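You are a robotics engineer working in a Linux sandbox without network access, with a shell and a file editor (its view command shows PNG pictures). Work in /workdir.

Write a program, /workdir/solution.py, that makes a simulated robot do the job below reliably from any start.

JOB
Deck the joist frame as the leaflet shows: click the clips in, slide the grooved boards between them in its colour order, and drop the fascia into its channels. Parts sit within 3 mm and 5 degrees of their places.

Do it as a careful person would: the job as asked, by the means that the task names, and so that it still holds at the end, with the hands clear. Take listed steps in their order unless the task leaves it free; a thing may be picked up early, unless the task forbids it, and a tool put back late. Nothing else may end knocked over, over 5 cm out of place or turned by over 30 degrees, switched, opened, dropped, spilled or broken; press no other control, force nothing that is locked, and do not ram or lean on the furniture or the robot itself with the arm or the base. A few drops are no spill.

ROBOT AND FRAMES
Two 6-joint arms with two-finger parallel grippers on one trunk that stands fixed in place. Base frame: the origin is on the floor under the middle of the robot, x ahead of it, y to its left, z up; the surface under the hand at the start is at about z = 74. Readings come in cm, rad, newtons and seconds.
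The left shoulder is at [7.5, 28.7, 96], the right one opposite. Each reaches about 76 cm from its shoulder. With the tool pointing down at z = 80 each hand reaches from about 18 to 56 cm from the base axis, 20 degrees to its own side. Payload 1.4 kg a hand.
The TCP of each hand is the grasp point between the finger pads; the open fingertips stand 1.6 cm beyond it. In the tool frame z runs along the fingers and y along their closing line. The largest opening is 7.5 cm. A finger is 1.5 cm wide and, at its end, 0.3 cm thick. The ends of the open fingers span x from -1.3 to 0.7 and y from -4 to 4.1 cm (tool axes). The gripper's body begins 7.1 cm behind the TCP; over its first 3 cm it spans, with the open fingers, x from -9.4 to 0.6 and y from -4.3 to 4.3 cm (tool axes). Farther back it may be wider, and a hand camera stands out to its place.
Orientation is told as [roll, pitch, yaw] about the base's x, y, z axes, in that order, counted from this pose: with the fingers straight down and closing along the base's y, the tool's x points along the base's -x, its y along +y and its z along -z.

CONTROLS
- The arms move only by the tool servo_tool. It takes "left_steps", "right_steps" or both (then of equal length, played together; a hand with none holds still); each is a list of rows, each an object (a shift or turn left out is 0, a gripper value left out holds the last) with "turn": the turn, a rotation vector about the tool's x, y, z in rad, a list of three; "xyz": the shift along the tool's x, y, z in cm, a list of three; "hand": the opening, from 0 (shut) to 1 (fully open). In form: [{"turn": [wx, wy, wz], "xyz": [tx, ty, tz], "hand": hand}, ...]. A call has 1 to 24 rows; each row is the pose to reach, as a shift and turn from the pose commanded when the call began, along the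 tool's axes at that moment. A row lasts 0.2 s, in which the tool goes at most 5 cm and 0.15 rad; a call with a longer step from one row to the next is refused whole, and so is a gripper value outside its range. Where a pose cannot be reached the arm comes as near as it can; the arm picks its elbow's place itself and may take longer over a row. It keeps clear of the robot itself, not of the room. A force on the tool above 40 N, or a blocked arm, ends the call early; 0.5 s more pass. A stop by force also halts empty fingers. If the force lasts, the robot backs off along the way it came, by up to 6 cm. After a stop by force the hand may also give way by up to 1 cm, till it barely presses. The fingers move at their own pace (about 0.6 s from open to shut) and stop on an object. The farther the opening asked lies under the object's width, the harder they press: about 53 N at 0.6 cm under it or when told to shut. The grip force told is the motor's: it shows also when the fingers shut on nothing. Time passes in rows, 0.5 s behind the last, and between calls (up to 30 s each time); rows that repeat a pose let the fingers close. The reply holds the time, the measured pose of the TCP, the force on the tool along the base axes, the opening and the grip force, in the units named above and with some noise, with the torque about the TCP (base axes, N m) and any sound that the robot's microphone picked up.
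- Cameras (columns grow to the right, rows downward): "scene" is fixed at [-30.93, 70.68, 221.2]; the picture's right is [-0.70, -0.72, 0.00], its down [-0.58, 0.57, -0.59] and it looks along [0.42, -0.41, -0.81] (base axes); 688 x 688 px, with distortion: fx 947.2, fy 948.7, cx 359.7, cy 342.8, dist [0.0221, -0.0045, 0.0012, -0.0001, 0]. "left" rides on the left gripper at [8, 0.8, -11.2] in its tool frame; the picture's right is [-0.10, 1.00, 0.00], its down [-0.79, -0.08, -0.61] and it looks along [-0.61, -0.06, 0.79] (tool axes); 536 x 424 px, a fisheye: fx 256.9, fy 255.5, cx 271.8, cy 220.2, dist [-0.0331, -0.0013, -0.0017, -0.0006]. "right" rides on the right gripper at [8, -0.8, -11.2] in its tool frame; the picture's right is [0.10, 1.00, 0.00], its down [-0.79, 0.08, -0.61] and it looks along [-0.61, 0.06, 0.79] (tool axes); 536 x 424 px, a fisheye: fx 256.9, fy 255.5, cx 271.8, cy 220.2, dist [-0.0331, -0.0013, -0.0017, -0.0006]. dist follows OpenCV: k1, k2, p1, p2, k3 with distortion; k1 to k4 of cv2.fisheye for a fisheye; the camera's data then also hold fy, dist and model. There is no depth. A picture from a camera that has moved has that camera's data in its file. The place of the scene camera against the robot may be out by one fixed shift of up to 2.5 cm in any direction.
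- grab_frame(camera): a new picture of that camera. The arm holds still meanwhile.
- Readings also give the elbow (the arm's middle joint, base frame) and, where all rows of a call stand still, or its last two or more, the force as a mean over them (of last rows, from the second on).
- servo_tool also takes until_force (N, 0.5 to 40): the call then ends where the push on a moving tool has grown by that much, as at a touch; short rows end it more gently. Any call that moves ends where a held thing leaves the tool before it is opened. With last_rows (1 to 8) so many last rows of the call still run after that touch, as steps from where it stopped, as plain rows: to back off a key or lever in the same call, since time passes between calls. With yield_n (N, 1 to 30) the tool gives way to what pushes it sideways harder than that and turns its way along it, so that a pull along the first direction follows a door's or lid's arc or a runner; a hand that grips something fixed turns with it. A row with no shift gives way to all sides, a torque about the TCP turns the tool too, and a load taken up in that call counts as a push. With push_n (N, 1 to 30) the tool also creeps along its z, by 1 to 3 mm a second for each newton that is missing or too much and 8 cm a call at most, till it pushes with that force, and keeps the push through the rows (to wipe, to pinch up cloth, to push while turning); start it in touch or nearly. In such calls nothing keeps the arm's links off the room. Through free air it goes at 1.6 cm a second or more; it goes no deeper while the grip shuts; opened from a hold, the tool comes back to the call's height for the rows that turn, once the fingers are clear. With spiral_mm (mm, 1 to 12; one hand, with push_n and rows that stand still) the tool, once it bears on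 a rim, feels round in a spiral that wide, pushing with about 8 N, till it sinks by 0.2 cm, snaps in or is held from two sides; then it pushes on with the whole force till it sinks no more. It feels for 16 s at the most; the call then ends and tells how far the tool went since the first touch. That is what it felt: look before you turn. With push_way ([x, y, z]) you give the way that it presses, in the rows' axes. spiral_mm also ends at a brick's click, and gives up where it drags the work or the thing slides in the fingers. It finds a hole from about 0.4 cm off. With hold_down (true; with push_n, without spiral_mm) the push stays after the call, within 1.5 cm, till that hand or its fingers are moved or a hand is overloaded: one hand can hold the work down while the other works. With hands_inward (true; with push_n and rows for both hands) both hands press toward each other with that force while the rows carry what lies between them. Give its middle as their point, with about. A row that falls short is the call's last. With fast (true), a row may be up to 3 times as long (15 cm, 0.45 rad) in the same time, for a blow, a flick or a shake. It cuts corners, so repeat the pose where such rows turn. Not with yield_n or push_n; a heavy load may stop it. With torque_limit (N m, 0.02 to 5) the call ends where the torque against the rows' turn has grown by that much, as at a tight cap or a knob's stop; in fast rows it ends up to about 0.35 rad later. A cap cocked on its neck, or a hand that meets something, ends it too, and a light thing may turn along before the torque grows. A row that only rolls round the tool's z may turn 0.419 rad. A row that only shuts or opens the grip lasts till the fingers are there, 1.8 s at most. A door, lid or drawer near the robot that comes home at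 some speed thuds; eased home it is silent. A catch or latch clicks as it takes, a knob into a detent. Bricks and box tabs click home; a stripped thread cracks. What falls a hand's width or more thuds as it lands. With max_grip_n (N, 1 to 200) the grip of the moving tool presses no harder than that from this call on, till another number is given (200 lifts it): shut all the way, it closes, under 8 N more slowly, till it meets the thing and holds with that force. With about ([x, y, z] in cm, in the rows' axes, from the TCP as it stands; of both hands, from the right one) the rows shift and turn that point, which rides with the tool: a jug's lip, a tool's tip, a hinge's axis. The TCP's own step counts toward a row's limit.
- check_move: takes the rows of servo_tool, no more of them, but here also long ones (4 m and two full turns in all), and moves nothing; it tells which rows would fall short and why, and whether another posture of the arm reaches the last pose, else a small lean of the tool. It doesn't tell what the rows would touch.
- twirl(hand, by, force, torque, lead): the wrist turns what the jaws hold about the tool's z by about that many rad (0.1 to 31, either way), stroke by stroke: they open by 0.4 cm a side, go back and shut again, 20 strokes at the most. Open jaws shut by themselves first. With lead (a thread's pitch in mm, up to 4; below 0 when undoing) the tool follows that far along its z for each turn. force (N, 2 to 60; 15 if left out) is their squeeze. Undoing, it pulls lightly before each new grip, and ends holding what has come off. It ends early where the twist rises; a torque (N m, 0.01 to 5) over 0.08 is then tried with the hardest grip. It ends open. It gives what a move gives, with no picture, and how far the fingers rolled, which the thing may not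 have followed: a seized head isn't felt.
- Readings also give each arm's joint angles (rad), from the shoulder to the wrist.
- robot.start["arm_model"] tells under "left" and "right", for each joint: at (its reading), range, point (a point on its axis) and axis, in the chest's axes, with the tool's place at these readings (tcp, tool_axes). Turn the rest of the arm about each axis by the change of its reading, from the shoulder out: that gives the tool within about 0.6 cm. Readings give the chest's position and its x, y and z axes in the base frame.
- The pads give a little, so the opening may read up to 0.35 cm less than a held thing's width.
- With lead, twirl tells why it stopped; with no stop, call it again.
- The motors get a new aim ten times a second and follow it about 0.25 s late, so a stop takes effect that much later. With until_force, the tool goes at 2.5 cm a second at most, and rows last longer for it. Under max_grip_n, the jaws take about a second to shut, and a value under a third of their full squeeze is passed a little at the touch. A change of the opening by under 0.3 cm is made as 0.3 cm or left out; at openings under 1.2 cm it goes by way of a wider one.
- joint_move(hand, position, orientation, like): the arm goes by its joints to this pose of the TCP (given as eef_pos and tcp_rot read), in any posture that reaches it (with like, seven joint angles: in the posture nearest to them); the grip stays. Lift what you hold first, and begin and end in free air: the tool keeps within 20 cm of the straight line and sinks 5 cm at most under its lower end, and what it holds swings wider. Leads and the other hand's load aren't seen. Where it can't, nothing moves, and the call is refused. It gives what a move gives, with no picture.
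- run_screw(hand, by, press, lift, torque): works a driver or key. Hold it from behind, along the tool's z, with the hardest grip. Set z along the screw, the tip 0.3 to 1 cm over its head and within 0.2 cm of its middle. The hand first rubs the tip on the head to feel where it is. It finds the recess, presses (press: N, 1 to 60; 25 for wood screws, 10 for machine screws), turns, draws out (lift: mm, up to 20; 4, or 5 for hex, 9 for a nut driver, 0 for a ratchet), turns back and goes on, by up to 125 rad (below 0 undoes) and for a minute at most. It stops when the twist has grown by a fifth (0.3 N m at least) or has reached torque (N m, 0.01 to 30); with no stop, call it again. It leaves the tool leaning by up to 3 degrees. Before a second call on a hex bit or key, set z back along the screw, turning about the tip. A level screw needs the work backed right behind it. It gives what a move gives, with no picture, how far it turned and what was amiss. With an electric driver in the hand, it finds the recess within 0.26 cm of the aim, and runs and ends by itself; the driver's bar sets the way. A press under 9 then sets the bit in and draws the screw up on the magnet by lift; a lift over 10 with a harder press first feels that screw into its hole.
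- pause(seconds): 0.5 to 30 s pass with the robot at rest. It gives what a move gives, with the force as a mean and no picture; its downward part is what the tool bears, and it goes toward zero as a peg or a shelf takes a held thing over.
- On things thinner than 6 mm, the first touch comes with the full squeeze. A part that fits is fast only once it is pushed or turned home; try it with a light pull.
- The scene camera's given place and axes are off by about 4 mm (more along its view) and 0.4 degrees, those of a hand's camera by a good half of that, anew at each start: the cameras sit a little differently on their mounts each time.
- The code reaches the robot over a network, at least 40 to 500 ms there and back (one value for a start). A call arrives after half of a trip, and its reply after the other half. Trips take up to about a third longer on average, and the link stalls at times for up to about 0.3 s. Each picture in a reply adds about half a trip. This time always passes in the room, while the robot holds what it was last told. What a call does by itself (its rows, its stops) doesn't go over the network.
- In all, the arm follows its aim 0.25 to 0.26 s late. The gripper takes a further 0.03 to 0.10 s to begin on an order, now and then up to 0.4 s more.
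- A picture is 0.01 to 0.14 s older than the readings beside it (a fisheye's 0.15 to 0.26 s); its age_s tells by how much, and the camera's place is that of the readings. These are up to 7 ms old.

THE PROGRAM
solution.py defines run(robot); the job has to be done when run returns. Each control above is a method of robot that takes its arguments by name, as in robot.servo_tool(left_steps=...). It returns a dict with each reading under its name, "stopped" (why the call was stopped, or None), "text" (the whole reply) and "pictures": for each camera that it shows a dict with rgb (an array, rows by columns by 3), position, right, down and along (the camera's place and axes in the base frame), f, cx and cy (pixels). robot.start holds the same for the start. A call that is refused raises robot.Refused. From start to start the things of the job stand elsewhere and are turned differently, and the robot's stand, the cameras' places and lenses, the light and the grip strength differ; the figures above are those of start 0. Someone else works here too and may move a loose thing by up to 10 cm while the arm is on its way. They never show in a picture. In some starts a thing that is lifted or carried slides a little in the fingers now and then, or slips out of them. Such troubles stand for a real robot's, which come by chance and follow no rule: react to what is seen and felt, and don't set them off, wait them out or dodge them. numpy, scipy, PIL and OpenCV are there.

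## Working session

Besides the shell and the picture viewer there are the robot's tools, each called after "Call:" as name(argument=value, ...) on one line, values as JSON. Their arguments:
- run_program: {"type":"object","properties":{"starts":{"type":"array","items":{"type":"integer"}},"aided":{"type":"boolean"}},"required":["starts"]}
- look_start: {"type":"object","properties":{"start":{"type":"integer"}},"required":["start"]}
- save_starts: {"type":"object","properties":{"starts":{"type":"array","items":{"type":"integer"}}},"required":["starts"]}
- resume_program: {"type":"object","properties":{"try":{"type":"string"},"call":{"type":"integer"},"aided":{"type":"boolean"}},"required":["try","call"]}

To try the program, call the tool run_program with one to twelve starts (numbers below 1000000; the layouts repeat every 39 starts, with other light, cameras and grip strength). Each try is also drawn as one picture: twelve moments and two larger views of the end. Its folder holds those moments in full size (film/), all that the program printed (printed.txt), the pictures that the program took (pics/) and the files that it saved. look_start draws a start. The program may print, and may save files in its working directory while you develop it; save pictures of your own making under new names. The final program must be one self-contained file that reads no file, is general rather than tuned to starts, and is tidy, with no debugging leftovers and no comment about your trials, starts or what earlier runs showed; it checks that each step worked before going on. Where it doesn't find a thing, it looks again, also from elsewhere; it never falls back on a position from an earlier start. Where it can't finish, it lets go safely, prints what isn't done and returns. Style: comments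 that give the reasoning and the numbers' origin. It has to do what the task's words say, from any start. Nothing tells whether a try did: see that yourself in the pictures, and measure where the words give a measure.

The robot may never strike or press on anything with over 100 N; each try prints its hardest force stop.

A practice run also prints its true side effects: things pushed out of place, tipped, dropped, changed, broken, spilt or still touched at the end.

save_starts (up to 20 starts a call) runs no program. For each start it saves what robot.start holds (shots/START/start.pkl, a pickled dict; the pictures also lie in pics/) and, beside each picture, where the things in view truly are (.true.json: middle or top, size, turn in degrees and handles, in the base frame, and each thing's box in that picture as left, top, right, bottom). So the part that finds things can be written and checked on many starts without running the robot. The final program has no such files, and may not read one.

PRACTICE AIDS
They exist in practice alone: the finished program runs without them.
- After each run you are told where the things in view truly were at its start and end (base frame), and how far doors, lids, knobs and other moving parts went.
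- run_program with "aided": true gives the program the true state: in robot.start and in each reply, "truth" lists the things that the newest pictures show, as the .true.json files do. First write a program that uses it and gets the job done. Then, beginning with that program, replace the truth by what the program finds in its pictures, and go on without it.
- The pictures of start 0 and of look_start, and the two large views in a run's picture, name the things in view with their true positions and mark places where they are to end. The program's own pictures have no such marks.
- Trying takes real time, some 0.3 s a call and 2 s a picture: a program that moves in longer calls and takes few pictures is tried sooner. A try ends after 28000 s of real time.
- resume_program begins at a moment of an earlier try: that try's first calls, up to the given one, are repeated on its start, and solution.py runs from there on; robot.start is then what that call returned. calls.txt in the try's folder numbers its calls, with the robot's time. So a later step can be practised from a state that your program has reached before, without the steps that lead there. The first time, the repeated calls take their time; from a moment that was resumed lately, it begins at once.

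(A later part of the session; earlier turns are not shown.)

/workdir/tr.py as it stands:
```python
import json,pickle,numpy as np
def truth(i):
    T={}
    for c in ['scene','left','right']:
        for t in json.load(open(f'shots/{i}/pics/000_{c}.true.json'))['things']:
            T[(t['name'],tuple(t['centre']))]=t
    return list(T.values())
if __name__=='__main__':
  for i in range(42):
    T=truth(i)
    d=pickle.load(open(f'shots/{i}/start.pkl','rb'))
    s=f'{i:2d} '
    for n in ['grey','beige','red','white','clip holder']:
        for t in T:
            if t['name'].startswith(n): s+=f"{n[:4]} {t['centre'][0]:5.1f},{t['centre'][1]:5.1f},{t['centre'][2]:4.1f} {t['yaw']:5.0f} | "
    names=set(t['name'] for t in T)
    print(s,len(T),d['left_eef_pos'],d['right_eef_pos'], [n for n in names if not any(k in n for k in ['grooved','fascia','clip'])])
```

```bash
cd /workdir && cat src/60_clips.py src/65_watch.py
```

```text
# ---------------------------------------------------------------------------
# Clips
# ---------------------------------------------------------------------------

FINGERTIP = shift(0.6, 0, 1.6)  # its corner on the camera's side, the lowest point of a leaning finger
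# The fingertips pinch the fin just above the wings, which end 1.34 cm up, and a little before its middle.
CLIP_GRIP, CLIP_GAP = (-0.35, 0, 1.5), 1.7
CLIP_LEANS = (30, 25, 35, 20, 40, 15, 45, 50)
SLOTS = [(x, y) for x in (JOIST_X, -JOIST_X) for y in SLOT_YS]  # the leaflet's order: far joist first
# The tenon has about a millimetre of play, as much as the arm's aim strays. After two misses, aim off by that.
AIMS_OFF = [(0, 0), (0, 0), (0, 0.1), (0, -0.1), (0.12, 0), (-0.12, 0)]


def clip_grasp(place, lean, above=0.0):
    return place @ shift(z=above) @ tool_at(CLIP_GRIP, lean) @ inv(FINGERTIP)


def between_pads(T):
    """A held thing's pose in tool axes as the pads leave it: centred, and turned about the closing line only."""
    return shift(T[0, 3], 0, T[2, 3]) @ spin(pitch=np.degrees(np.arctan2(T[0, 2], T[2, 2])))


def facing_away(T):
    """Of a symmetric thing's two headings, the one that points away from the robot."""
    return T @ spin(yaw=180) if T[0, 0] < 0 else T


class Clipper:
    """Takes clips from the holder by their fins and clicks them into the joists."""

    def __init__(self, room):
        self.room = room
        self.hand = self.held = self.origin = self.target = None

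    def slot_pose(self, slot):
        return self.room.frame @ shift(*slot)

    def seat_pose(self, seat):
        return facing_away(self.room.holder.T @ shift(*seat))

    def grips(self, place, on):
        """The (hand, lean) pairs that can stand over this place `on` holder or frame and at it, with what each costs."""
        room, costs = self.room, {}
        for hand, lean in itertools.product(room.hands, CLIP_LEANS):
            low = clip_grasp(place, lean)
            if room.clearance(hand, low, CLIP_GAP, [on]) > 1.2 and hand.reaches(low) and hand.reaches(shift(z=3.5) @ low) and \
                    (on == 'frame' or room.in_sight(hand, shift(z=1.5) @ low, on, on.T) > 0.75):
                # Much lean flattens the camera's view, a stretched arm is soft, and far across it crowds the other.
                costs[hand, lean] = abs(lean - 28) / 10 + 6 * max(0, 1.0 - hand.arm.solve(hand.as_read(low))[2]) + \
                    0.1 * max(0, hand.mirror * place[1, 3] - 5)
        return costs

    def route(self, slot):
        """The next hop (source, hand, lean, target) of a clip on its way to this slot.

        Where no hand reaches both ends, the clip is first stood loose in a free slot, there to be taken anew.
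        """
        room = self.room
        free = {s: self.grips(self.slot_pose(s), 'frame') for s in SLOTS if s not in room.clicked}
        if room.parked:
            sources = {('slot', s): free[s] for s in room.parked}
        else:
            room.find(room.holder)
            sources = {('seat', s): self.grips(self.seat_pose(s), room.holder) for s in room.seats}

        def hops(first, second):
            return [(first[grip] + second[grip], grip) for grip in first if grip in second]

        options = []
        for source, grips in sources.items():
            options += [(cost, source, *grip, slot) for cost, grip in hops(grips, free[slot])]
            for relay in free:
                onward = [cost for cost, _ in hops(free[relay], free[slot])]
                if relay != slot and relay not in room.parked and onward:
                    extra = min(onward) + (5 if relay[0] == slot[0] else 9)
                    options += [(cost + extra, source, *grip, relay) for cost, grip in hops(grips, free[relay])]
        if not options:
            raise Setback('no hand can bring a clip to its slot')
        return min(options, key=lambda option: option[0])[1:]

    def take(self, source, hand, lean):
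        """Pull a clip out of the holder or a slot, and note its pose in tool axes."""
        room, (kind, spot) = self.room, source

        def place():
            return self.seat_pose(spot) if kind == 'seat' else self.slot_pose(spot) @ shift(z=0.1)

        def sight():
            if kind == 'seat':
                room.sight(hand, room.holder)
            elif not room.sight_frame(hand, hand.look()):
                raise Setback('the frame does not show')

        room.travel(hand, hand.drawn_in(clip_grasp(place(), lean, 5 if kind == 'seat' else 4)), CLIP_GAP)
        sight()
        # Line up 0.8 cm over the fin's top, then come down astride it.
        for _ in range(2):
            hand.settle(clip_grasp(place(), lean, 1.8), 0.15, above=0.3)
            sight()
            if norm((clip_grasp(place(), lean) - hand.pose)[:2, 3]) < 0.25:
                break
        hand.settle(clip_grasp(place(), lean), 0.25, 3, 0.2)
        print('  grasp off', show(inv(place()) @ hand.pose @ FINGERTIP))  #DBG
        hand.grip(0)
        try:
            sight()
            if not 0.35 < hand.gap < 0.9:
                raise Setback('the fingers missed the fin')
        except Setback:
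            self.let_go(hand)
            raise
        self.hand, self.held, self.origin = hand, between_pads(inv(hand.pose) @ place()), hand.pose
        print('  held', show(self.held), 'tip', show(inv(self.held) @ FINGERTIP))  #DBG
        hand.load = hand.gap
        (room.seats if kind == 'seat' else room.parked).remove(spot)
        room.holder.solids = [box for seat in room.seats for box in clip_solids(*seat)]
        hand.slide(3 * UP, pace=0.9, rest=0)

    def let_go(self, hand):
        hand.grip(CLIP_GAP)
        hand.slide(3 * UP - hand.pose[:3, 2], pace=1.5)

    def sight_held(self, place):
        """Picture of frame and held clip: corrects the hand and the clip's pose in it, and gives that from this place."""
        hand = self.hand
        view, guess = hand.look(), inv(hand.mount) @ self.held
        fit = refine(view, silhouette(view, guess, CLIP_PARTS), guess, (0.08, 0.03, 0.08, 0.5, 2, 0.5), (4, 3, 2, 2))
        print(f'   clip {fit.share:.2f}/{fit.count} moved {show(inv(guess) @ fit.T)}')  #DBG
        if fit.share > 0.6:
            self.held = hand.mount @ fit.T
        view.cover(apply(inv(hand.mount) @ self.held, corners(CLIP_BOX)), 2)
        if not self.room.sight_frame(hand, view):
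            raise Setback('the frame does not show')
        return self.offset(place)

    def offset(self, place):
        print('  clip at', show(inv(place) @ self.hand.pose @ self.held))  #DBG
        return (inv(place) @ self.hand.pose @ self.held)[:3, 3]

    def set(self, slot, click):
        """Stand the held clip in a slot, and push it home if it is to stay there."""
        room, hand = self.room, self.hand
        room.travel(hand, hand.drawn_in(self.slot_pose(slot) @ shift(z=4.5) @ inv(self.held)), height=CLEAR + 4)
        self.sight_held(self.slot_pose(slot))
        for aim_off in AIMS_OFF:
            place = self.slot_pose(slot) @ shift(*aim_off)
            for _ in range(3):
                hand.settle(place @ shift(z=CLIP_TENON + 0.45) @ inv(self.held), 0.08)
                off = self.sight_held(place)
                if norm(off[:2]) < 0.12:
                    break
            # Unclicked, the clip stands 0.2 cm high. On the rim, this command makes a push of about 6 N.
            hand.slide(-(off[2] + 0.3) * UP, pace=0.5)
            if self.offset(place)[2] < 0.7:
                break
            print('! rim')  #DBG
            hand.slide(3.5 * UP, pace=1)
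        else:
            raise Setback('the clip does not find its slot')
        snapped = False
        for force in (22, 30):  # it takes 15 to 18 N
            if click and not snapped:
                hand.send([shift(z=-0.5 * row) @ hand.aim for row in range(1, 25)], until_force=force)
                snapped = hand.told('snap')
        (room.clicked if snapped else room.parked).append(slot)
        self.let_go(hand)

    def fit(self, slot):
        for _ in range(4):
            if not (self.hand and self.hand.load):
                source, hand, lean, self.target = self.route(slot)
                print('HOP', source, hand.side, lean, self.target)  #DBG
                self.take(source, hand, lean)
            self.set(self.target, self.target == slot)
            if slot in self.room.clicked:
                return
        raise Setback('the clip does not click')

    def put_back(self):
        if self.hand and self.hand.load:
            self.room.travel(self.hand, shift(z=4) @ self.origin, height=CLEAR + 4)
            self.hand.settle(shift(z=1) @ self.origin)
            self.let_go(self.hand)


# ---------------------------------------------------------------------------
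# One hand watches the other's work
# ---------------------------------------------------------------------------

WATCH_GAP = 1.5  # nearly shut, the watcher's fingers hide least
# Tool poses from which to watch: frame x, distance to the work's side, height over the frame, lean, turn to the work.
POSTS = list(itertools.product(range(-22, 3, 4), (15, 19, 23), (13, 17, 21), (20, 35), (0, 20, 40, 60)))
# How far a held thing may be from where the readings put it (cm and degrees): after a short move, and after a
# long one or a slide in the fingers.
NARROW, WIDE = (0.15, 0.2, 0.2, 0.5, 1, 0.7), (0.5, 0.5, 0.6, 1, 2.5, 1.5)


class Watcher:
    """The idle hand's camera. The working hand's own is blind to the far end of a long part, and cannot tell
    where it is to a millimetre; part and frame in one picture from the side do.
    """

    def __init__(self, room, worker, thing):
        self.room, self.worker, self.hand, self.thing = room, worker, room.other(worker), thing
        self.post = None

    def blocks(self, camera, tool, gap, lane=None):
        return [(inv(camera) @ tool, hand_boxes(gap)),
                (inv(camera) @ self.room.frame, self.room.fittings(lane) + FRAME_SOLIDS)]

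    def choose_post(self, places, tools, gap):
        """The post with the best sight of the thing at these places, well clear of the worker at these tool poses."""
        room, hand, thing = self.room, self.hand, self.thing
        view, edges = hand.view(hand.first_picture, WATCH_GAP), room.frame_edges()
        side = (inv(room.frame) @ places[0])[1, 3]
        rated = []
        for x, y, z, lean, yaw in POSTS:
            T = room.frame @ tool_at((x, side - hand.mirror * y, z), lean, hand.mirror * yaw)
            camera, merit = T @ hand.mount, np.inf
            if not view.sees(view.project(apply(inv(camera), [place[:3, 3] for place in places]))).any():
                continue
            for place, tool in zip(places, tools):
                view.blocks = self.blocks(camera, tool, gap)
                before = inv(camera) @ place
                seen = view.shows(apply(before, box_outline(thing.size, before).points)).mean()
                ends = view.shows(apply(before, corners(thing.box))).reshape(2, 4).any(1).mean()
                view.blocks = [view.blocks[0], (before, [thing.box])]
                frame = edges.outline(view, inv(camera) @ room.frame)[2].sum()
                # Accuracy goes with what is in sight, both ends above all, and with nearness; a flat view blurs the top.
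                way = (camera - place)[:3, 3]
                merit = min(merit, seen * ends * np.sqrt(frame) * min(way[2] / norm(way), 0.7) / norm(way))
            rated.append((merit, T))
        for merit, T in sorted(rated, key=lambda post: -post[0]):
            own = np.vstack([apply(T, corners(box)) for box in hand_boxes(WATCH_GAP)])
            apart = min(min(distance_to_box(own, tool, box).min() for box in hand_boxes(gap)) for tool in tools)
            apart = min([apart] + [distance_to_box(apply(tool, corners(box)), T, mine).min()
                                   for tool in tools for box in hand_boxes(gap) for mine in hand_boxes(WATCH_GAP)])
            if apart > 4 and hand.strain(T) < 1.5 and room.clearance(hand, T, WATCH_GAP) > 2.5:
                print(f'POST {merit:.3f} apart {apart:.1f}', (inv(room.frame) @ T)[:3, 3] - (0, side, 0), 'lean', round(np.degrees(np.arccos(-T[2, 2]))), 'yaw', round(heading(T @ pose(R=DOWN))))  #DBG
                return T
        raise Setback(f'the {hand.side} hand finds no place to watch from')

    def take_post(self, places, tools, gap):
        self.post = self.choose_post(places, tools, gap)
        self.return_to_post()

    def return_to_post(self):
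        self.room.go(self.hand, self.post, WATCH_GAP)

    def measure(self, guess, slacks, lane=None):
        """The thing's pose, or None if it is not about there. A wider slack is tried if the fit is poor."""
        room, hand, thing = self.room, self.hand, self.thing
        view = hand.look()
        worker = self.blocks(hand.camera, self.worker.pose, self.worker.gap)[0]
        view.blocks = [worker, (inv(hand.camera) @ guess, [grown(thing.box, 0.5)])]
        if not room.sight_frame(hand, view):
            raise Setback('the frame does not show')
        view.blocks, fits = self.blocks(hand.camera, self.worker.pose, self.worker.gap, lane), []
        for slack in slacks:
            fits.append(track(view, thing.size, inv(hand.camera) @ guess, slack))
            print(f'   watch {fits[-1].share:.2f}/{fits[-1].count} off {show(inv(guess) @ hand.camera @ fits[-1].T)}')  #DBG
            if fits[-1].share > 0.72:
                break
        fit = max(fits, key=Fit.hits)
        LOG[-1].update(held=fit.T, size=thing.size, blocks=view.blocks, camera=hand.camera, guess=guess, slack=slack, frame=room.frame, fittings=room.fittings())  #DBG
        return hand.camera @ fit.T if fit.share > 0.6 and fit.count > 30 else None
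```

```bash
cd /workdir && cat src/70_porter.py src/75_boards.py
```

```text
# ---------------------------------------------------------------------------
# Picking up and setting down the long parts
# ---------------------------------------------------------------------------

# The table round the frame, less 3 cm at its edges, and the strip before the frame that the boards are fed along.
BENCH = ((-25.5, 12.5), (-46, 37))
FEED_STRIP = ((-25, -10), (-9.2, 9.2), (-FRAME_HEIGHT, 5))
SPOTS = [shift(x, y, -FRAME_HEIGHT) @ spin(yaw=yaw)
         for x in range(-24, 12, 3) for y in range(-42, 37, 3) for yaw in range(0, 180, 30)]


def grasp(behind, depth, lean):
    """Tool pose in a long thing's axes: across its width, with the fingertips this deep under its top."""
    return tool_at((-behind, 0, -depth), lean) @ inv(FINGERTIP)


class Porter:
    """Brings a board or the fascia into a hand that can also do what comes next with it.

    `grasps` are (cost, tool pose in the thing's axes); a way is a hand and the index of a grasp.
    """

    def __init__(self, room, thing, grasps):
        self.room, self.thing, self.grasps = room, thing, grasps
        self.gap = min(thing.size[1] + 2.0, 7.1)
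        self.all_ways = [(hand, k) for hand in room.hands for k in range(len(grasps))]
        self.way = self.hand = self.held = self.watcher = None

    def ways(self, places, among=None, flips=(0, 180), but=()):
        """The ways that can hold the thing in all these places and lift it off the first: {way: (cost, flip)}."""
        found = {}
        for hand, k in self.all_ways if among is None else among:
            cost, tool = self.grasps[k]
            for flip in flips:
                tools = [place @ spin(yaw=flip) @ tool for place in places]
                tools.append(shift(z=4) @ tools[0])
                strain = 0
                for T in tools:
                    strain += hand.strain(T) / len(tools)
                    if strain == np.inf:
                        break
                else:
                    spare = min(self.room.clearance(hand, T, self.gap, (self.thing, *but)) for T in tools)
                    if spare > 0.4 and (but or self.room.in_sight(hand, shift(z=3) @ tools[0], self.thing, places[0]) > 0.6):
                        found[hand, k] = min(found.get((hand, k), (np.inf,)), (cost + strain + 3 * max(0, 1.5 - spare), flip))
        return found

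    def free_spots(self, near, keep_clear=()):
        """Places on the table with 2.5 cm of room all round, the nearest first."""
        room, thing = self.room, self.thing
        boxes = room.obstacles(thing) + [(room.frame, box) for box in keep_clear]
        outline, spots = thing.shape().points - (0, 0, 1.5), []
        for spot in SPOTS:
            spot = shift(z=thing.size[2]) @ spot
            plan = apply(spot, outline)[:, :2]
            if np.all(plan.min(0) > np.array(BENCH)[:, 0]) and np.all(plan.max(0) < np.array(BENCH)[:, 1]) and \
                    all(distance_to_box(apply(room.frame @ spot, outline) * (1, 1, 0) + (0, 0, TABLE + 1), T, box).min() > 2.5
                        for T, box in boxes):
                spots.append(room.frame @ spot)
        return sorted(spots, key=lambda T: norm((T - near)[:2, 3]) + 8 * abs(np.sin(np.radians(heading(inv(T) @ near)))))

    def relocate(self, onward, keep_clear=()):
        """Move the thing to the nearest free spot from which one of the `onward` ways can take it."""
        here = self.ways([self.thing.T])
        for spot in self.free_spots(self.thing.T, keep_clear) if here else []:
            there = self.ways([spot], here) if self.ways([spot], onward) else {}
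            if there:
                way = min(there, key=lambda way: here[way][0] + there[way][0])
                print('RELOCATE', self.thing.name, way[0].side, way[1], show(inv(self.room.frame) @ spot))  #DBG
                self.pick(way, here[way][1])
                return self.put(spot @ spin(yaw=there[way][1]))
        raise Setback(f'no hand can move the {self.thing.name} to a better place')

    def fetch(self, onward):
        """Pick the thing up in one of the `onward` ways, if need be after moving it; gives that way's flip."""
        for _ in range(2):
            self.room.find(self.thing)
            here = self.ways([self.thing.T], onward)
            if here:
                way = min(here, key=lambda way: here[way][0] + onward[way][0])
                print('FETCH', self.thing.name, way[0].side, way[1], here[way], onward[way])  #DBG
                self.pick(way, here[way][1])
                return onward[way][1]
            self.relocate(onward)
        raise Setback(f'the {self.thing.name} lies out of reach')

    def pick(self, way, flip):
        room, thing = self.room, self.thing
        hand, tool = way[0], self.grasps[way[1]][1]
        thing.T = thing.T @ spin(yaw=flip)
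        astride = -(tool @ FINGERTIP)[2, 3]
        room.travel(hand, hand.drawn_in(shift(z=astride + 4) @ thing.T @ tool), self.gap)
        room.sight(hand, thing)
        # Line up 1 cm over its top, then come down astride it.
        for _ in range(2):
            hand.settle(shift(z=astride + 1) @ thing.T @ tool, 0.15, above=0.4)
            room.sight(hand, thing)
            if norm((thing.T @ tool - hand.pose)[:2, 3]) < 0.3:
                break
        hand.settle(thing.T @ tool, 0.3, 2, 0.25)
        held = inv(hand.pose) @ thing.T
        print('  grasp off', show(inv(held) @ inv(tool)))  #DBG
        hand.grip(0)
        self.way, self.hand, self.held = way, hand, between_pads(held)
        thing.T = None
        if abs(hand.gap - thing.size[1]) > 0.6:
            self.let_go()
            raise Setback(f'the fingers missed the {thing.name}')
        hand.load = thing.size[1]
        hand.slide(3 * UP, pace=1.2, rest=0)

    def tool(self, place):
        """Where the tool is when the held thing is at this place."""
        return place @ inv(self.held)

    def place(self):
        return self.hand.pose @ self.held

    def shifted(self, x=0.0, y=0.0, z=0.0):
        """The hand's command, shifted along the frame's axes."""
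        return pose(self.room.frame[:3, :3] @ (x, y, z)) @ self.hand.aim

    def post_watcher(self, places):
        self.watcher = Watcher(self.room, self.hand, self.thing)
        self.watcher.take_post(places, [self.tool(place) for place in places], self.gap)

    def watch(self, slacks=(NARROW, WIDE)):
        """Have the watcher measure the held thing; that also takes up the hand's error and any slide in the fingers."""
        T = self.watcher.measure(self.place(), slacks)
        if T is None:
            raise Setback(f'the {self.thing.name} does not show in the fingers')
        self.held = inv(self.hand.pose) @ T

    def carry(self, place):
        """Bring the held thing here, with its underside passing 3 cm over all else."""
        hand = self.hand
        hang = self.tool(place)[2, 3] - place[2, 3] + self.thing.size[2]
        self.room.travel(hand, hand.drawn_in(self.tool(place)), height=CLEAR + 0.5 + hang)

    def put(self, spot):
        self.carry(shift(z=3) @ spot)
        self.hand.settle(self.tool(shift(z=1) @ spot), 0.4, 2, 0.3)
        # The arm hangs back by half a centimetre; a command 0.8 cm too deep sets the thing down with about 1 N.
        self.hand.slide((spot[2, 3] - (self.hand.pose @ self.held)[2, 3] - 0.8) * UP, pace=0.6)
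        print('  put', show(inv(spot) @ self.hand.pose @ self.held))  #DBG
        self.thing.rest_at(self.hand.pose @ self.held)
        self.let_go()

    def let_go(self):
        self.hand.grip(self.gap)
        self.hand.slide(5 * UP, pace=1.5)

    def unload(self):
        """After a setback: set down what is still in the hand, on the nearest free spot."""
        if self.hand and self.hand.load:
            self.hand.slide(3 * UP, pace=1.2)
            for spot in self.free_spots(self.place()):
                for _, flip in self.ways([spot], [self.way]).values():
                    return self.put(spot @ spin(yaw=flip))


# ---------------------------------------------------------------------------
# Boards
# ---------------------------------------------------------------------------

LANES = (6.4, 0.0, -6.4)
NOSE = shift(BOARD[0] / 2, 0, -BOARD[2])  # amid the lower edge of a board's leading end
# Where a board's nose is (frame x): before the near joist, before the far one, and on that at the clips' wings.
NOSE_NEAR, NOSE_FAR, NOSE_FED = -7.3, 2.0, 3.7
# Held 7 cm behind its middle, it gets that far while the fingers are still short of the other boards.
BOARD_GRASPS = [(abs(lean - 22) / 10, grasp(7, 2.0, lean)) for lean in range(0, 50, 5)]
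# Nearer its middle a board is easier to get at, but it must then be put down and taken anew.
SPARE_GRASPS = [(2, grasp(behind, 2.0, lean)) for behind in (3.5, 0) for lean in (0, 15, 30, 45)]
NEAR_WINGS = -JOIST_X - 1.3
# Forward and sideways, row by row. The arm gives about 1 cm for 3 N, so a nose that is held up bears
# on the clips lightly enough to slide while it is swept twice across the 6 mm in which they catch it.
WRIGGLE = [(0.05 * row, 0.8 * np.sin(row * np.pi / 4)) for row in range(1, 17)] + [(1.2, 0), (1.6, 0), (1.7, 0)]
PUSH_GAP = 3.4  # both fingers bear on the board's end, between its grooves


def pushing(lean):
    """Tool pose, from the top edge of a board's tail, at which the fingers touch it with their tips 1.7 cm deep."""
    tool = tool_at((0, 0, -1.7), lean) @ inv(FINGERTIP)
    knuckle, root = apply(tool, FINGER_OUTLINES[1][0][1:] * np.array([1, 0, 1]))
    return shift(-max(knuckle[0], np.interp(0, (knuckle[2], root[2]), (knuckle[0], root[0])))) @ tool


class Decker:
    """Feeds a board into its lane and pushes it against the back stop."""

    def __init__(self, room, board, lane):
        self.room, self.board, self.lane = room, board, lane
        self.porter = Porter(room, board, BOARD_GRASPS + SPARE_GRASPS)

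    def place(self, nose, above=0.0, rise=0.0):
        """The board with its nose here, rising towards it by this angle."""
        return self.room.frame @ shift(nose, self.lane, above) @ spin(pitch=-rise) @ inv(NOSE)

    def feeding_ways(self):
        among = [(hand, k) for hand in self.room.hands for k in range(len(BOARD_GRASPS))]
        return self.porter.ways([self.place(NOSE_NEAR), self.place(NOSE_FED)], among, (0,), ['frame'])

    def nose(self):
        """The held board's nose: along the lane, off its middle and over the joists."""
        T = inv(self.room.frame @ shift(y=self.lane)) @ self.porter.place() @ NOSE
        print('  nose', show(T))  #DBG
        return T[:3, 3]

    def pivoted(self, T, R):
        """A command turned by R (frame axes) about the lane's middle on the near joist."""
        pivot = self.room.frame @ shift(-JOIST_X - 1, self.lane)
        return pivot @ R @ inv(pivot) @ T

    def enter_near(self):
        """The joist stands 6 mm proud of the clips: up to their wings, down onto that ledge, and wriggle in."""
        porter, hand = self.porter, self.porter.hand
        for _ in range(4):
            for _ in range(3):
                hand.settle(porter.tool(self.place(NOSE_NEAR, 0.6)), 0.15, 2, 0.15, 0.012, porter.held @ NOSE)
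                porter.watch()
                if np.all(np.abs(self.nose() - (NOSE_NEAR, 0, 0.6)) < (0.3, 0.2, 0.25)):
                    break
            touch, back = NEAR_WINGS + 0.15 - self.nose()[0], hand.aim
            down = self.nose()[2] + 0.6
            aims = [porter.shifted(touch * part) for part in (0.5, 0.9, 1)] + [porter.shifted(touch, 0, -down * part) for part in (0.4, 0.8)]
            hand.send(aims + [porter.shifted(touch + x, y, -down) for x, y in WRIGGLE])
            if self.nose()[0] > NEAR_WINGS + 1.1:
                return
            hand.follow([porter.shifted(-1.6), back], pace=1)
        raise Setback(f'the {self.board.name} does not enter the near clips')

    def reach_ledge(self):
        """Bring the nose over the far joist's edge. The near clips guide the board now, so it is raised by turning it."""
        porter, hand = self.porter, self.porter.hand
        for rise in (1.8, 2.6, 3.2):
            hand.follow([porter.shifted(NOSE_FAR - self.nose()[0])], pace=1.5)
            for _ in range(3):
                porter.watch()
                if self.nose()[2] > 1.2:
                    raise Setback(f'the {self.board.name} rides on top of the wings')
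                miss = pose(R=(spin(pitch=-rise) @ inv(porter.place()) @ self.room.frame)[:3, :3])
                print('  miss', show(miss))  #DBG
                if norm(rotvec(miss)[1:]) < 0.015:
                    break
                hand.follow([self.pivoted(hand.aim, miss)], pace=0.3)
            hand.follow([porter.shifted(NOSE_FED + 0.3 - self.nose()[0])], pace=0.6)
            porter.watch()
            if self.nose()[0] > NOSE_FED - 0.35:
                return
            print('! ledge missed')  #DBG
            hand.follow([porter.shifted(-4)], pace=1)
        raise Setback(f'the {self.board.name} does not get onto the far joist')

    def feed(self):
        room, porter = self.room, self.porter
        porter.fetch(self.feeding_ways())
        hand, hover = porter.hand, self.place(NOSE_NEAR - 2, 3)
        porter.carry(hover)
        porter.post_watcher([hover, self.place(NOSE_FED)])
        porter.watch([WIDE])
        try:
            self.enter_near()
            self.reach_ledge()
        except Setback:
            if hand.load:
                hand.follow([porter.shifted(NOSE_NEAR - 1.5 - self.nose()[0])], pace=1.5)
            raise
        room.laid[self.lane] = STOP_X - self.nose()[0]
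        room.loose.remove(self.board)
        hand.grip(BOARD[1] + 0.6)
        hand.follow([porter.shifted(-2, 0, 4)], pace=1.5)

    def sight_laid(self):
        """Measure how far the board in the lane is from home."""
        room, slack = self.room, (0.06, 0.06, 0.2, 0.2, 0.3)
        T = self.porter.watcher.measure(self.place(STOP_X - room.laid[self.lane]), [(0.4, *slack), (2, *slack)], self.lane)
        if T is None:
            raise Setback(f'the {self.board.name} does not show in its lane')
        print('  laid', show(inv(room.frame @ shift(y=self.lane)) @ T @ NOSE))  #DBG
        room.laid[self.lane] = STOP_X - (inv(room.frame) @ T @ NOSE)[0, 3]

    def push_home(self):
        """Let go, the board lies flat and turns freely, so the far clips' tapered fins can centre its nose."""
        room, porter, hand = self.room, self.porter, self.porter.hand

        def tool(short, above=0.0):
            return self.place(STOP_X - BOARD[0] - short, above) @ shift(BOARD[0] / 2) @ pushing(lean)

        def short():
            return (inv(room.frame) @ (tool(0) - hand.pose))[0, 3]

        # At a lean of 40 degrees the fingers' front edges stand upright; the more lean, the less they press down.
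        for lean in range(35, -1, -5):
            poses = [tool(room.laid[self.lane] + 1.2, 4), tool(room.laid[self.lane] + 1.2), tool(-1.5)]
            if all(hand.reaches(T) and room.clearance(hand, T, PUSH_GAP, ['frame']) > 0.8 for T in poses):
                break
        room.go(hand, poses[0], PUSH_GAP, height=0)
        self.sight_laid()
        entered = STOP_X - JOIST_X  # how short of home it is once its nose is past the tapers
        # A command 1.5 cm beyond the stop presses with 5 N or more.
        for sweep, beyond in ((0, 1.5), (1, 1.5), (-1.4, 3), (1.8, 3), (-1.8, 5)):
            hand.settle(tool(room.laid[self.lane] + 1.0), 0.3, 2, 0.3)
            if room.laid[self.lane] > entered:
                # A nose that has caught is swept across the gap by dragging the tail sideways.
                touch = short() - room.laid[self.lane] + 0.8
                hand.send([porter.shifted(touch * part) for part in (0.3, 0.7, 1)] +
                          [porter.shifted(touch + x, sweep * y, 0.1 * x) for x, y in WRIGGLE])
            if short() < entered:
                hand.slide((tool(-beyond) - hand.pose)[:3, 3], pace=0.8)
            room.laid[self.lane] = np.clip(short(), 0, room.laid[self.lane])
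            hand.move(tool(room.laid[self.lane] + 1.0), tool(room.laid[self.lane] + 2, 4), pace=3, rest=2)
            self.sight_laid()
            if room.laid[self.lane] < 0.15:
                return
            print('! push again', room.laid[self.lane])  #DBG
        raise Setback(f'the {self.board.name} stops short of the back stop')

    def lay(self):
        if self.lane not in self.room.laid:
            self.room.review()
            Facer(self.room).clear_strip()
            self.feed()
        else:
            self.room.withdraw()
            self.porter.watcher.return_to_post()
        self.push_home()
```

```bash
cd /workdir && cat src/80_fascia.py src/85_job.py src/89_dev.py x8.py x9.py; cat last.sh ctx.sh dv.py
```

```text
# ---------------------------------------------------------------------------
# Fascia
# ---------------------------------------------------------------------------

# At home it stands on the table, with 1.7 mm of play across and 2.4 mm along it. The channels end 1 cm under the rails' top.
FASCIA_X, CHANNEL_TOP = -9.4, -1.0
# Held by its top 2 cm, it gets 1.7 cm into the channels before the far finger would meet the boards.
FASCIA_GRASPS = [(abs(lean - 15) / 10 + behind / 3, grasp(behind, 2.0, lean)) for behind in (0, 3) for lean in range(0, 50, 5)]
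FOOT = shift(z=-7.5)  # amid its underside
RELEASE = -2.7


class Facer:
    """Lowers the fascia into its channels and lets it drop the last 2 cm."""

    def __init__(self, room):
        self.room, self.fascia, self.flip = room, room.fascia, 0
        self.porter = Porter(room, room.fascia, FASCIA_GRASPS)

    def place(self, x=0.0, y=0.0, foot=-FRAME_HEIGHT):
        """The fascia this far from home, with its foot at this height."""
        return self.room.frame @ shift(FASCIA_X + x, y, foot) @ spin(yaw=90 + self.flip) @ inv(FOOT)

    def fitting_ways(self):
        return self.porter.ways([self.place(foot=RELEASE), self.place(-1, 0, 4)], but=['frame'])

    def misses(self, T, place):
        """How far the fascia's two lower corners at T are from those at `place`, at most, along the frame's axes."""
        ends = [(s * self.fascia.size[0] / 2, 0, 0) for s in (-1, 1)]
        miss = (apply(T @ FOOT, ends) - apply(place @ FOOT, ends)) @ self.room.frame[:3, :3]
        print('  fascia', show(inv(self.room.frame) @ T @ FOOT @ spin(yaw=-90 - self.flip)), 'miss', miss.ravel())  #DBG
        return np.abs(miss).max(0)

    def foot(self):
        return (inv(self.room.frame) @ self.porter.place() @ FOOT)[:3, 3] - (FASCIA_X, 0, 0)

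    def clear_strip(self):
        """The boards are fed in from the front, where the fascia may be standing."""
        self.room.find(self.fascia)
        if distance_to_box(apply(self.fascia.T, self.fascia.shape().points), self.room.frame, FEED_STRIP).min() < 2:
            try:
                self.porter.relocate(self.fitting_ways(), [FEED_STRIP])
            finally:
                self.porter.unload()

    def line_up(self):
        """Bring the foot between the rails' top and the channels', 3 mm before its place; tells whether it got there.

        The arm swallows 7 mm of any turn from going up to going down, so the last steps all go down.
        """
        porter, hand, high = self.porter, self.porter.hand, self.place(-0.4, 0, 2.0)
        for _ in range(3):
            hand.settle(porter.tool(high), 0.15, 2, 0.6, 0.006, porter.held @ FOOT)
            porter.watch()
            if np.all(self.misses(porter.place(), self.place(-0.4, 0, self.foot()[2])) < (0.2, 0.25, 0.15)):
                break
        for foot in (0.7, -0.3, -0.3):
            hand.follow([porter.shifted(*((-0.3, 0, foot) - self.foot()))], pace=0.5)
            porter.watch()
            if self.foot()[2] < -0.05:
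                break
        return np.all(self.misses(porter.place(), self.place(-0.3, 0, -0.5)) < (0.3, 0.3, 0.55))

    def enter(self):
        """Lean it lightly on the rails' ends, which guide it one way, and rock it the other while it sinks."""
        porter, hand = self.porter, self.porter.hand
        for _ in range(5):
            if self.line_up():
                x, y, z = -self.foot() + (0.35, 0, CHANNEL_TOP - 1.1)
                hand.send([porter.shifted(x * min(1, row / 3), y + 0.55 * np.sin(max(0, row - 4) * np.pi / 4), z * row / 24)
                           for row in range(1, 25)])
                porter.watch()
                if np.all(self.misses(porter.place(), self.place(foot=RELEASE)) < (0.4, 0.4, CHANNEL_TOP - RELEASE - 0.3)):
                    return hand.follow([porter.shifted(-0.2, 0, RELEASE - self.foot()[2])], pace=0.4)
            hand.follow([porter.shifted(-0.3, 0, 0.6), porter.shifted(-0.5, 0, 3.0 - self.foot()[2])], pace=1)
            porter.watch()
        raise Setback('the fascia does not enter its channels')

    def fit(self):
        room, porter = self.room, self.porter
        room.review()
        self.flip = porter.fetch(self.fitting_ways())
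        hand, hover = porter.hand, self.place(-1.5, 0, 4)
        porter.carry(hover)
        porter.post_watcher([hover, self.place(foot=RELEASE)])
        porter.watch([(1.2, 0.5, 0.6, 1.5, 2.5, 1.5)])
        self.enter()
        hand.grip(self.fascia.size[1] + 0.8)
        hand.slide(5 * UP, pace=1.5)
        T = porter.watcher.measure(self.place(), [(0.1, 0.1, 0.2, 0.5, 0.5, 0.3), (0.1, 0.1, 1.2, 0.5, 3, 0.3)])
        if T is None or np.any(self.misses(T, self.place()) > (0.6, 0.6, 0.4)):
            raise Setback('the fascia is not home')


# ---------------------------------------------------------------------------
# The job
# ---------------------------------------------------------------------------

def persist(room, step, porter=None, tries=4):
    """Try a step several times, with empty hands after each setback; tells whether it worked."""
    for _ in range(tries):
        try:
            step()
            return True
        except (Setback, room.left.robot.Refused) as setback:
            print(f'Setback: {setback}.')
            print('!', room.left.reply['time_s'], room.right.reply['time_s'], setback)  #DBG
            if porter:
                porter.unload()
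    return False


def work(room):
    clipper, facer = Clipper(room), Facer(room)
    deckers = [Decker(room, board, lane) for board, lane in zip((room.grey, room.beige, room.red), LANES)]
    steps = [('finding the frame', room.survey, None)]
    steps += [(f'clip {k + 1}', functools.partial(clipper.fit, slot), None) for k, slot in enumerate(SLOTS)]
    steps += [(f'the {decker.board.name}', decker.lay, decker.porter) for decker in deckers]
    steps += [('the fascia', facer.fit, facer.porter)]
    steps = [step for step in steps if step[0] not in room.__dict__.setdefault('done', [])]  #DBG
    while steps and persist(room, *steps[0][1:]):
        room.done.append(steps[0][0]); mark(room, steps[0][0])  #DBG
        steps.pop(0)
    persist(room, clipper.put_back)
    persist(room, room.withdraw)
    print('Not done: ' + ', '.join(step[0] for step in steps) + '.' if steps else 'The deck is done.')
    print('!', [step[0] for step in steps][:1])  #DBG


import glob, io, os, sys, time, traceback  #DBG
class Counter:  #DBG
    def __init__(s, robot): s.robot, s.n, s.start, s.t, s.marks, s.truth = robot, 0, robot.start, 0, [], None  #DBG
    def __getattr__(s, name):  #DBG
        if name == 'Refused': return s.robot.Refused  #DBG
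        def call(**k):  #DBG
            s.n += 1; r = getattr(s.robot, name)(**k); s.last = name; s.t = r.get('time_s', s.t); s.truth = r.get('truth', s.truth); return r  #DBG
        return call  #DBG
class Pk(pickle.Pickler):  #DBG
    def persistent_id(s, o): return 'robot' if isinstance(o, Counter) else ('cls:' + o.__name__ if isinstance(o, type) and globals().get(o.__name__) is o and o.__name__ not in ('Rotation',) else None)  #DBG
def mark(room, label=''):  #DBG
    c = room.left.robot  #DBG
    if c.last != 'servo_tool': return  #DBG
    for h in room.hands: h.reply = {k: v for k, v in h.reply.items() if k != 'pictures'}  #DBG
    Pk(open(f'ck_{c.t:.1f}.pkl', 'wb')).dump((c.n, room)); print(f'MARK {label} call {c.n} t {c.t}')  #DBG
def load_room(path, c):  #DBG
    class U(pickle.Unpickler):  #DBG
        def persistent_load(s, p): return c if p == 'robot' else globals()[p[4:]]  #DBG
    return U(open(path, 'rb')).load()  #DBG
def dev_room(robot):  #DBG
    c = Counter(robot); t = robot.start['time_s']  #DBG
    if t == 0: return Room(c)  #DBG
    start = os.getcwd().split('_start')[-1]  #DBG
    c.n, room = load_room(sorted(glob.glob(f'/workdir/runs/*_start{start}/ck_{t:.1f}.pkl'))[-1], c)  #DBG
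    class Fresh: start = pickle.load(open('/workdir/shots/4/start.pkl', 'rb'))  #DBG
    fresh = Room(Fresh)  #DBG
    for a, b in [(room, fresh)] + list(zip(room.hands, fresh.hands)) + list(zip(room.loose, fresh.loose)):  #DBG
        for k, v in vars(b).items(): vars(a).setdefault(k, v)  #DBG
    for h in room.hands: h.note(robot.start)  #DBG
    return room  #DBG
def dev_run(robot, job):  #DBG
    out = sys.stdout; sys.stdout = open('trace.txt', 'w', buffering=1); t0 = time.time()  #DBG
    try: job(dev_room(robot))  #DBG
    except Exception: traceback.print_exc(file=sys.stdout); print(traceback.format_exc()[-600:], file=out)  #DBG
    finally:  #DBG
        sys.stdout = out; pickle.dump(LOG, open('log.pkl', 'wb'))  #DBG
        print(''.join(l for l in open('trace.txt') if l.startswith('!')), f'{len(LOG)} pics {time.time() - t0:.0f}s')  #DBG
def run(robot): dev_run(robot,work)
def job(room):
    L,R=room.hands
    room.go(L,room.lookout(L,ASIDE)); room.go(R,room.lookout(R))
    def chk(h,*Ts):
        rows=[{'xyz':(inv(h.aim)@T)[:3,3].tolist(),'turn':rotvec(inv(h.aim)@T).tolist()} for T in Ts]
        t=time.time(); r=h.robot.check_move(**{h.side+'_steps':rows}); print('!',{k:v for k,v in r.items() if k!='pictures'},round(time.time()-t,1))
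    chk(R,tool_at((23,11,86),0,60),tool_at((22.8,10.9,76),0,60))
    chk(R,tool_at((35,0,86),20,0),tool_at((35,0,76),20,0))
    chk(R,tool_at((35,0,86),20,0),tool_at((75,0,76),20,0),tool_at((35,0,76),20,0))
    chk(R,tool_at((30,35,86),20,0),tool_at((12,0,80),0,0),tool_at((35,0,76),20,0))
def run(robot): dev_run(robot,job)
#!/bin/bash
# trace of run dir prefix $1 (newest by default), cut to $2 columns
d=$(ls -d /workdir/runs/${1}* | tail -1); cut -c1-${2:-190} $d/trace.txt
#!/bin/bash
# usage: ctx.sh run pattern nth before after [keepmoves]
f=$(ls -d /workdir/runs/${1}* | tail -1)/trace.txt
n=$(grep -n -- "$2" $f | sed -n ${3:-1}p | cut -d: -f1)
sed -n "$((n-${4:-12})),$((n+${5:-0}))p" $f | sed -e 's/ \+/ /g' -e 's/\[ /[/g' -e 's/ \]/]/g' | awk '/^ ?pic /{p=$2; next} {if(p!=""){printf "#%s",p; p=""} print}' | cut -c1-${W:-200}
from core import *
from PIL import Image
from lib import sheet
def getlog(run): return pickle.load(open(f'runs/{run}/log.pkl','rb'))
class FakeRobot:
    def __init__(s,l): s.l=l
    def grab_frame(s,camera): return {'pictures':{camera:s.l['picture']}}
def mkview(l,**kw):
    h=Hand.__new__(Hand); h.robot=FakeRobot(l); h.side=l['side']; h.mirror=1 if h.side=='right' else -1; h.mount=l['mount']; h.table_colour=l.get('white',np.full(3,128.)); h.gap=l['gap']; h.reading=l['reading']; h.offset=np.zeros(3); h.twist=np.eye(3); h.reply={'time_s':0}; h.given_mount=inv(l['reading'])@camera_pose(l['picture'])
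    import io,contextlib
    with contextlib.redirect_stdout(io.StringIO()): v=h.look(**kw)
    return v
def overlay(v,items,box=None,k=3,g=1.4,mask=False,label=None):
    im=(255*(v.rgb/255.)**(1/g)).astype(np.uint8)
    if mask: im[v.free==0]=(im[v.free==0]*.6+np.array([0,0,100])*.4).astype(np.uint8)
    im=cv2.resize(im,None,fx=k,fy=k,interpolation=cv2.INTER_CUBIC)
    for shape,T in items:
        px,n,seen=shape.outline(v,T)
        for (u,w),s in zip(px,seen):
            if abs(u)<2000 and abs(w)<2000: cv2.circle(im,(int((u+.5)*k),int((w+.5)*k)),1,(0,255,255) if s else (255,0,0),-1)
    if box is not None: im=im[int(box[1]*k):int(box[3]*k),int(box[0]*k):int(box[2]*k)]
    im=np.ascontiguousarray(im[::-1,::-1])
    if label is not None: cv2.putText(im,str(label),(5,20),0,.6,(0,0,255),2)
    return im
```

```bash
cd /workdir && grep '^!' runs/024_start15/trace.txt | sed -e "s/'truth'.*//" | cut -c1-900; echo; W=220 ./ctx.sh 023_start21 Setback 4 14 3; cat plan.py plan2.py lay.py
```

```text
! {'stopped': None, 'text': 'every row is in reach', 'every row is in reach': '', 
! {'stopped': None, 'text': 'every row is in reach', 'every row is in reach': '', 
! {'stopped': None, 'text': "right hand would fall short: row 2, 3 (row 2: the arm can't take that pose from this posture; short by 22.2 cm and 0.0 rad; another posture of the arm reaches the last pose)", 'right hand would fall short': "row 2, 3 (row 2: the arm can't take that pose from this posture; short by 22.2 cm and 0.0 rad; another posture of the arm reaches the last pose)", 
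! {'stopped': None, 'text': 'right hand would fall short: row 1, 2, 3 (row 1: joint 4 at its end (1 is at the shoulder); short by 19.6 cm and 0.0 rad; another posture of the arm reaches the last pose)', 'right hand would fall short': 'row 1, 2, 3 (row 1: joint 4 at its end (1 is at the shoulder); short by 19.6 cm and 0.0 rad; another posture of the arm reaches the last pose)', 

 r t=715.5 n=21 at [31.04 -26.96 101.44] lag [0.04 0.04 -0.56] F [-0.3 -0.3 -0.8] gap 3.63/0 
 r t=717.2 n=3 at [31.05 -27.05 101.51] lag [0.05 -0.05 -0.49] F [0.1 -0.2 -0.2] gap 7.5/0 
#114 frame 0.96/114 offset [0.41 0.03 -0.39] twist [0.1 1.23 0.33]
 frame 0.99/121 offset [0.28 -0.05 -0.31] twist [0.7 1.13 -0.72]
 review fascia [1. 1.]
 review clip holder [1. 1.]
FETCH fascia left 3 (0.0, 180) (0.0, 180)
 r t=721.2 n=9 at [27.63 -45.18 101.79] lag [-0.37 -0.18 -0.21] F [-1.3 1.1 -0.5] gap 7.5/0 
 l t=725.9 n=20 at [33.99 -4.81 87.47] lag [0.31 -0.03 0.26] F [-0.9 1.5 0.5] gap 3.56/0 
#115 frame 0.80/54 offset [0.58 0.9 -0.26] twist [2.3 0.93 0.6]
 fascia 0.87/164 like 0.95
Setback: the fascia is not where it was.
! 725.9 721.2 the fascia is not where it was
 r t=729.0 n=9 at [30.86 -27.02 101.64] lag [-0.14 -0.02 -0.36] F [0.7 -0.6 0.] gap 7.5/0 
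 l t=733.7 n=20 at [30.98 26.85 101.9] lag [-0.02 -0.15 -0.1] F [0.1 0.3 -0.1] gap 3.56/0 
from lay import *
import core,time,sys
class R:
    def __init__(s,i): s.start=pickle.load(open(f'shots/{i}/start.pkl','rb'))
def mkroom(i):
    room=Room(R(i)); room.frame=frame_of(i)[0] if i!=38 else shift(53.3,0,79); D=things(i)
    for k,t in dict(grey=room.grey,beige=room.beige,red=room.red,white=room.fascia,clip=room.holder).items(): t.T=D.get(k)
    return room
def lean(T): return round(np.degrees(np.arccos(-T[2,2])))
def fake(p,out):
    def pick(way,flip): out.append(f'{way[0].side[0]}{lean(p.grasps[way[1]][1])}/{way[1]}')
    def put(spot): out.append(f'->{(inv(p.room.frame)@spot)[:2,3].round()}@{heading(spot):.0f}'); p.thing.T=spot
    p.pick,p.put=pick,put
if __name__=='__main__':
  import io,contextlib
  for i in range(39):
    room=mkroom(i); out=[]; t0=time.time()
    with contextlib.redirect_stdout(io.StringIO()):
      try:
        F=Porter(room,room.fascia,FASCIA_GRASPS); fake(F,out)
        goal=F.ways([room.frame@shift(-9.4,0,2.5)@spin(yaw=90),room.frame@shift(-9.4,0,8)@spin(yaw=90)],but=['frame'])
        if distance_to_box(apply(room.fascia.T,room.fascia.shape().points),room.frame,FEED_STRIP).min()<2: out.append('F:'); F.relocate(goal,[FEED_STRIP])
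        for b,l in zip((room.grey,room.beige,room.red),LANES):
            d=Decker(room,b,l); fake(d.porter,out); out.append('|'); d.porter.fetch(d.feeding_ways()); b.T=None
        out.append('| F'); F.fetch(goal)
      except Setback as e: out.append(str(e))
    print(i,room.frame[:2,3],' '.join(out),f'{time.time()-t0:.0f}s')
from plan import *
import io,contextlib
for i in map(int,sys.argv[1:]):
    room=mkroom(i); out=[]; t0=time.time()
    if room.holder.T is None: print(i,'no holder'); continue
    room.holder.T=facing_away(room.holder.T)
    c=Clipper(room)
    with contextlib.redirect_stdout(io.StringIO()):
      try:
        for slot in SLOTS:
            while slot not in room.clicked:
                (kind,spot),hand,lean,target=c.route(slot)
                (room.seats if kind=='seat' else room.parked).remove(spot)
                (room.clicked if target==slot else room.parked).append(target)
                out.append(f'{hand.side[0]}{lean}'+('' if target==slot else '>'))
      except Setback as e: out.append(str(e))
    print(i,room.frame[:2,3],' '.join(out),f'{time.time()-t0:.0f}s',flush=True)
from core import *
from tr import truth
import json
out=pickle.load(open('co2.pkl','rb')); fp=pickle.load(open('fpos.pkl','rb'))
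def frame_of(i):
    x,y=(out[i,'left'][1][:2,3] if (i,'left') in out else fp[i])
    return shift(round((x-43.3)/5)*5+43.3,round(y/5)*5,79),(i,'left') in out,(x,y)
def things(i):
    D={}
    for t in truth(i):
        for k in ('grey groo','beige groo','red groo','white fas','clip hol'):
            if t['name'].startswith(k): D[k.split()[0]]=shift(*t['centre'][:2],t['foot_top_z'][1])@spin(yaw=t['yaw']+(0 if k[0]=='w' else 90))
    return D
if __name__=='__main__':
  for i in range(39):
    F,ok,xy=frame_of(i); D=things(i)
    pts=np.array([(x,y,0) for x in np.linspace(-12.8,12.8,60) for y in (-.8,.8)])
    P=apply(inv(F)@D['white'],pts)
    d=distance_to_box(P*(1,1,0),np.eye(4),((-25,-7),(-9.2,9.2),(-1,1))).min()
    d2=distance_to_box(P*(1,1,0),np.eye(4),((-38,-25),(-9.2,9.2),(-1,1))).min()
    print(i,F[:2,3],ok,np.array(xy),'fascia to lanes',round(d,1),round(d2,1), {k:(inv(F)@v)[:2,3].round(0).tolist() for k,v in D.items()})
```

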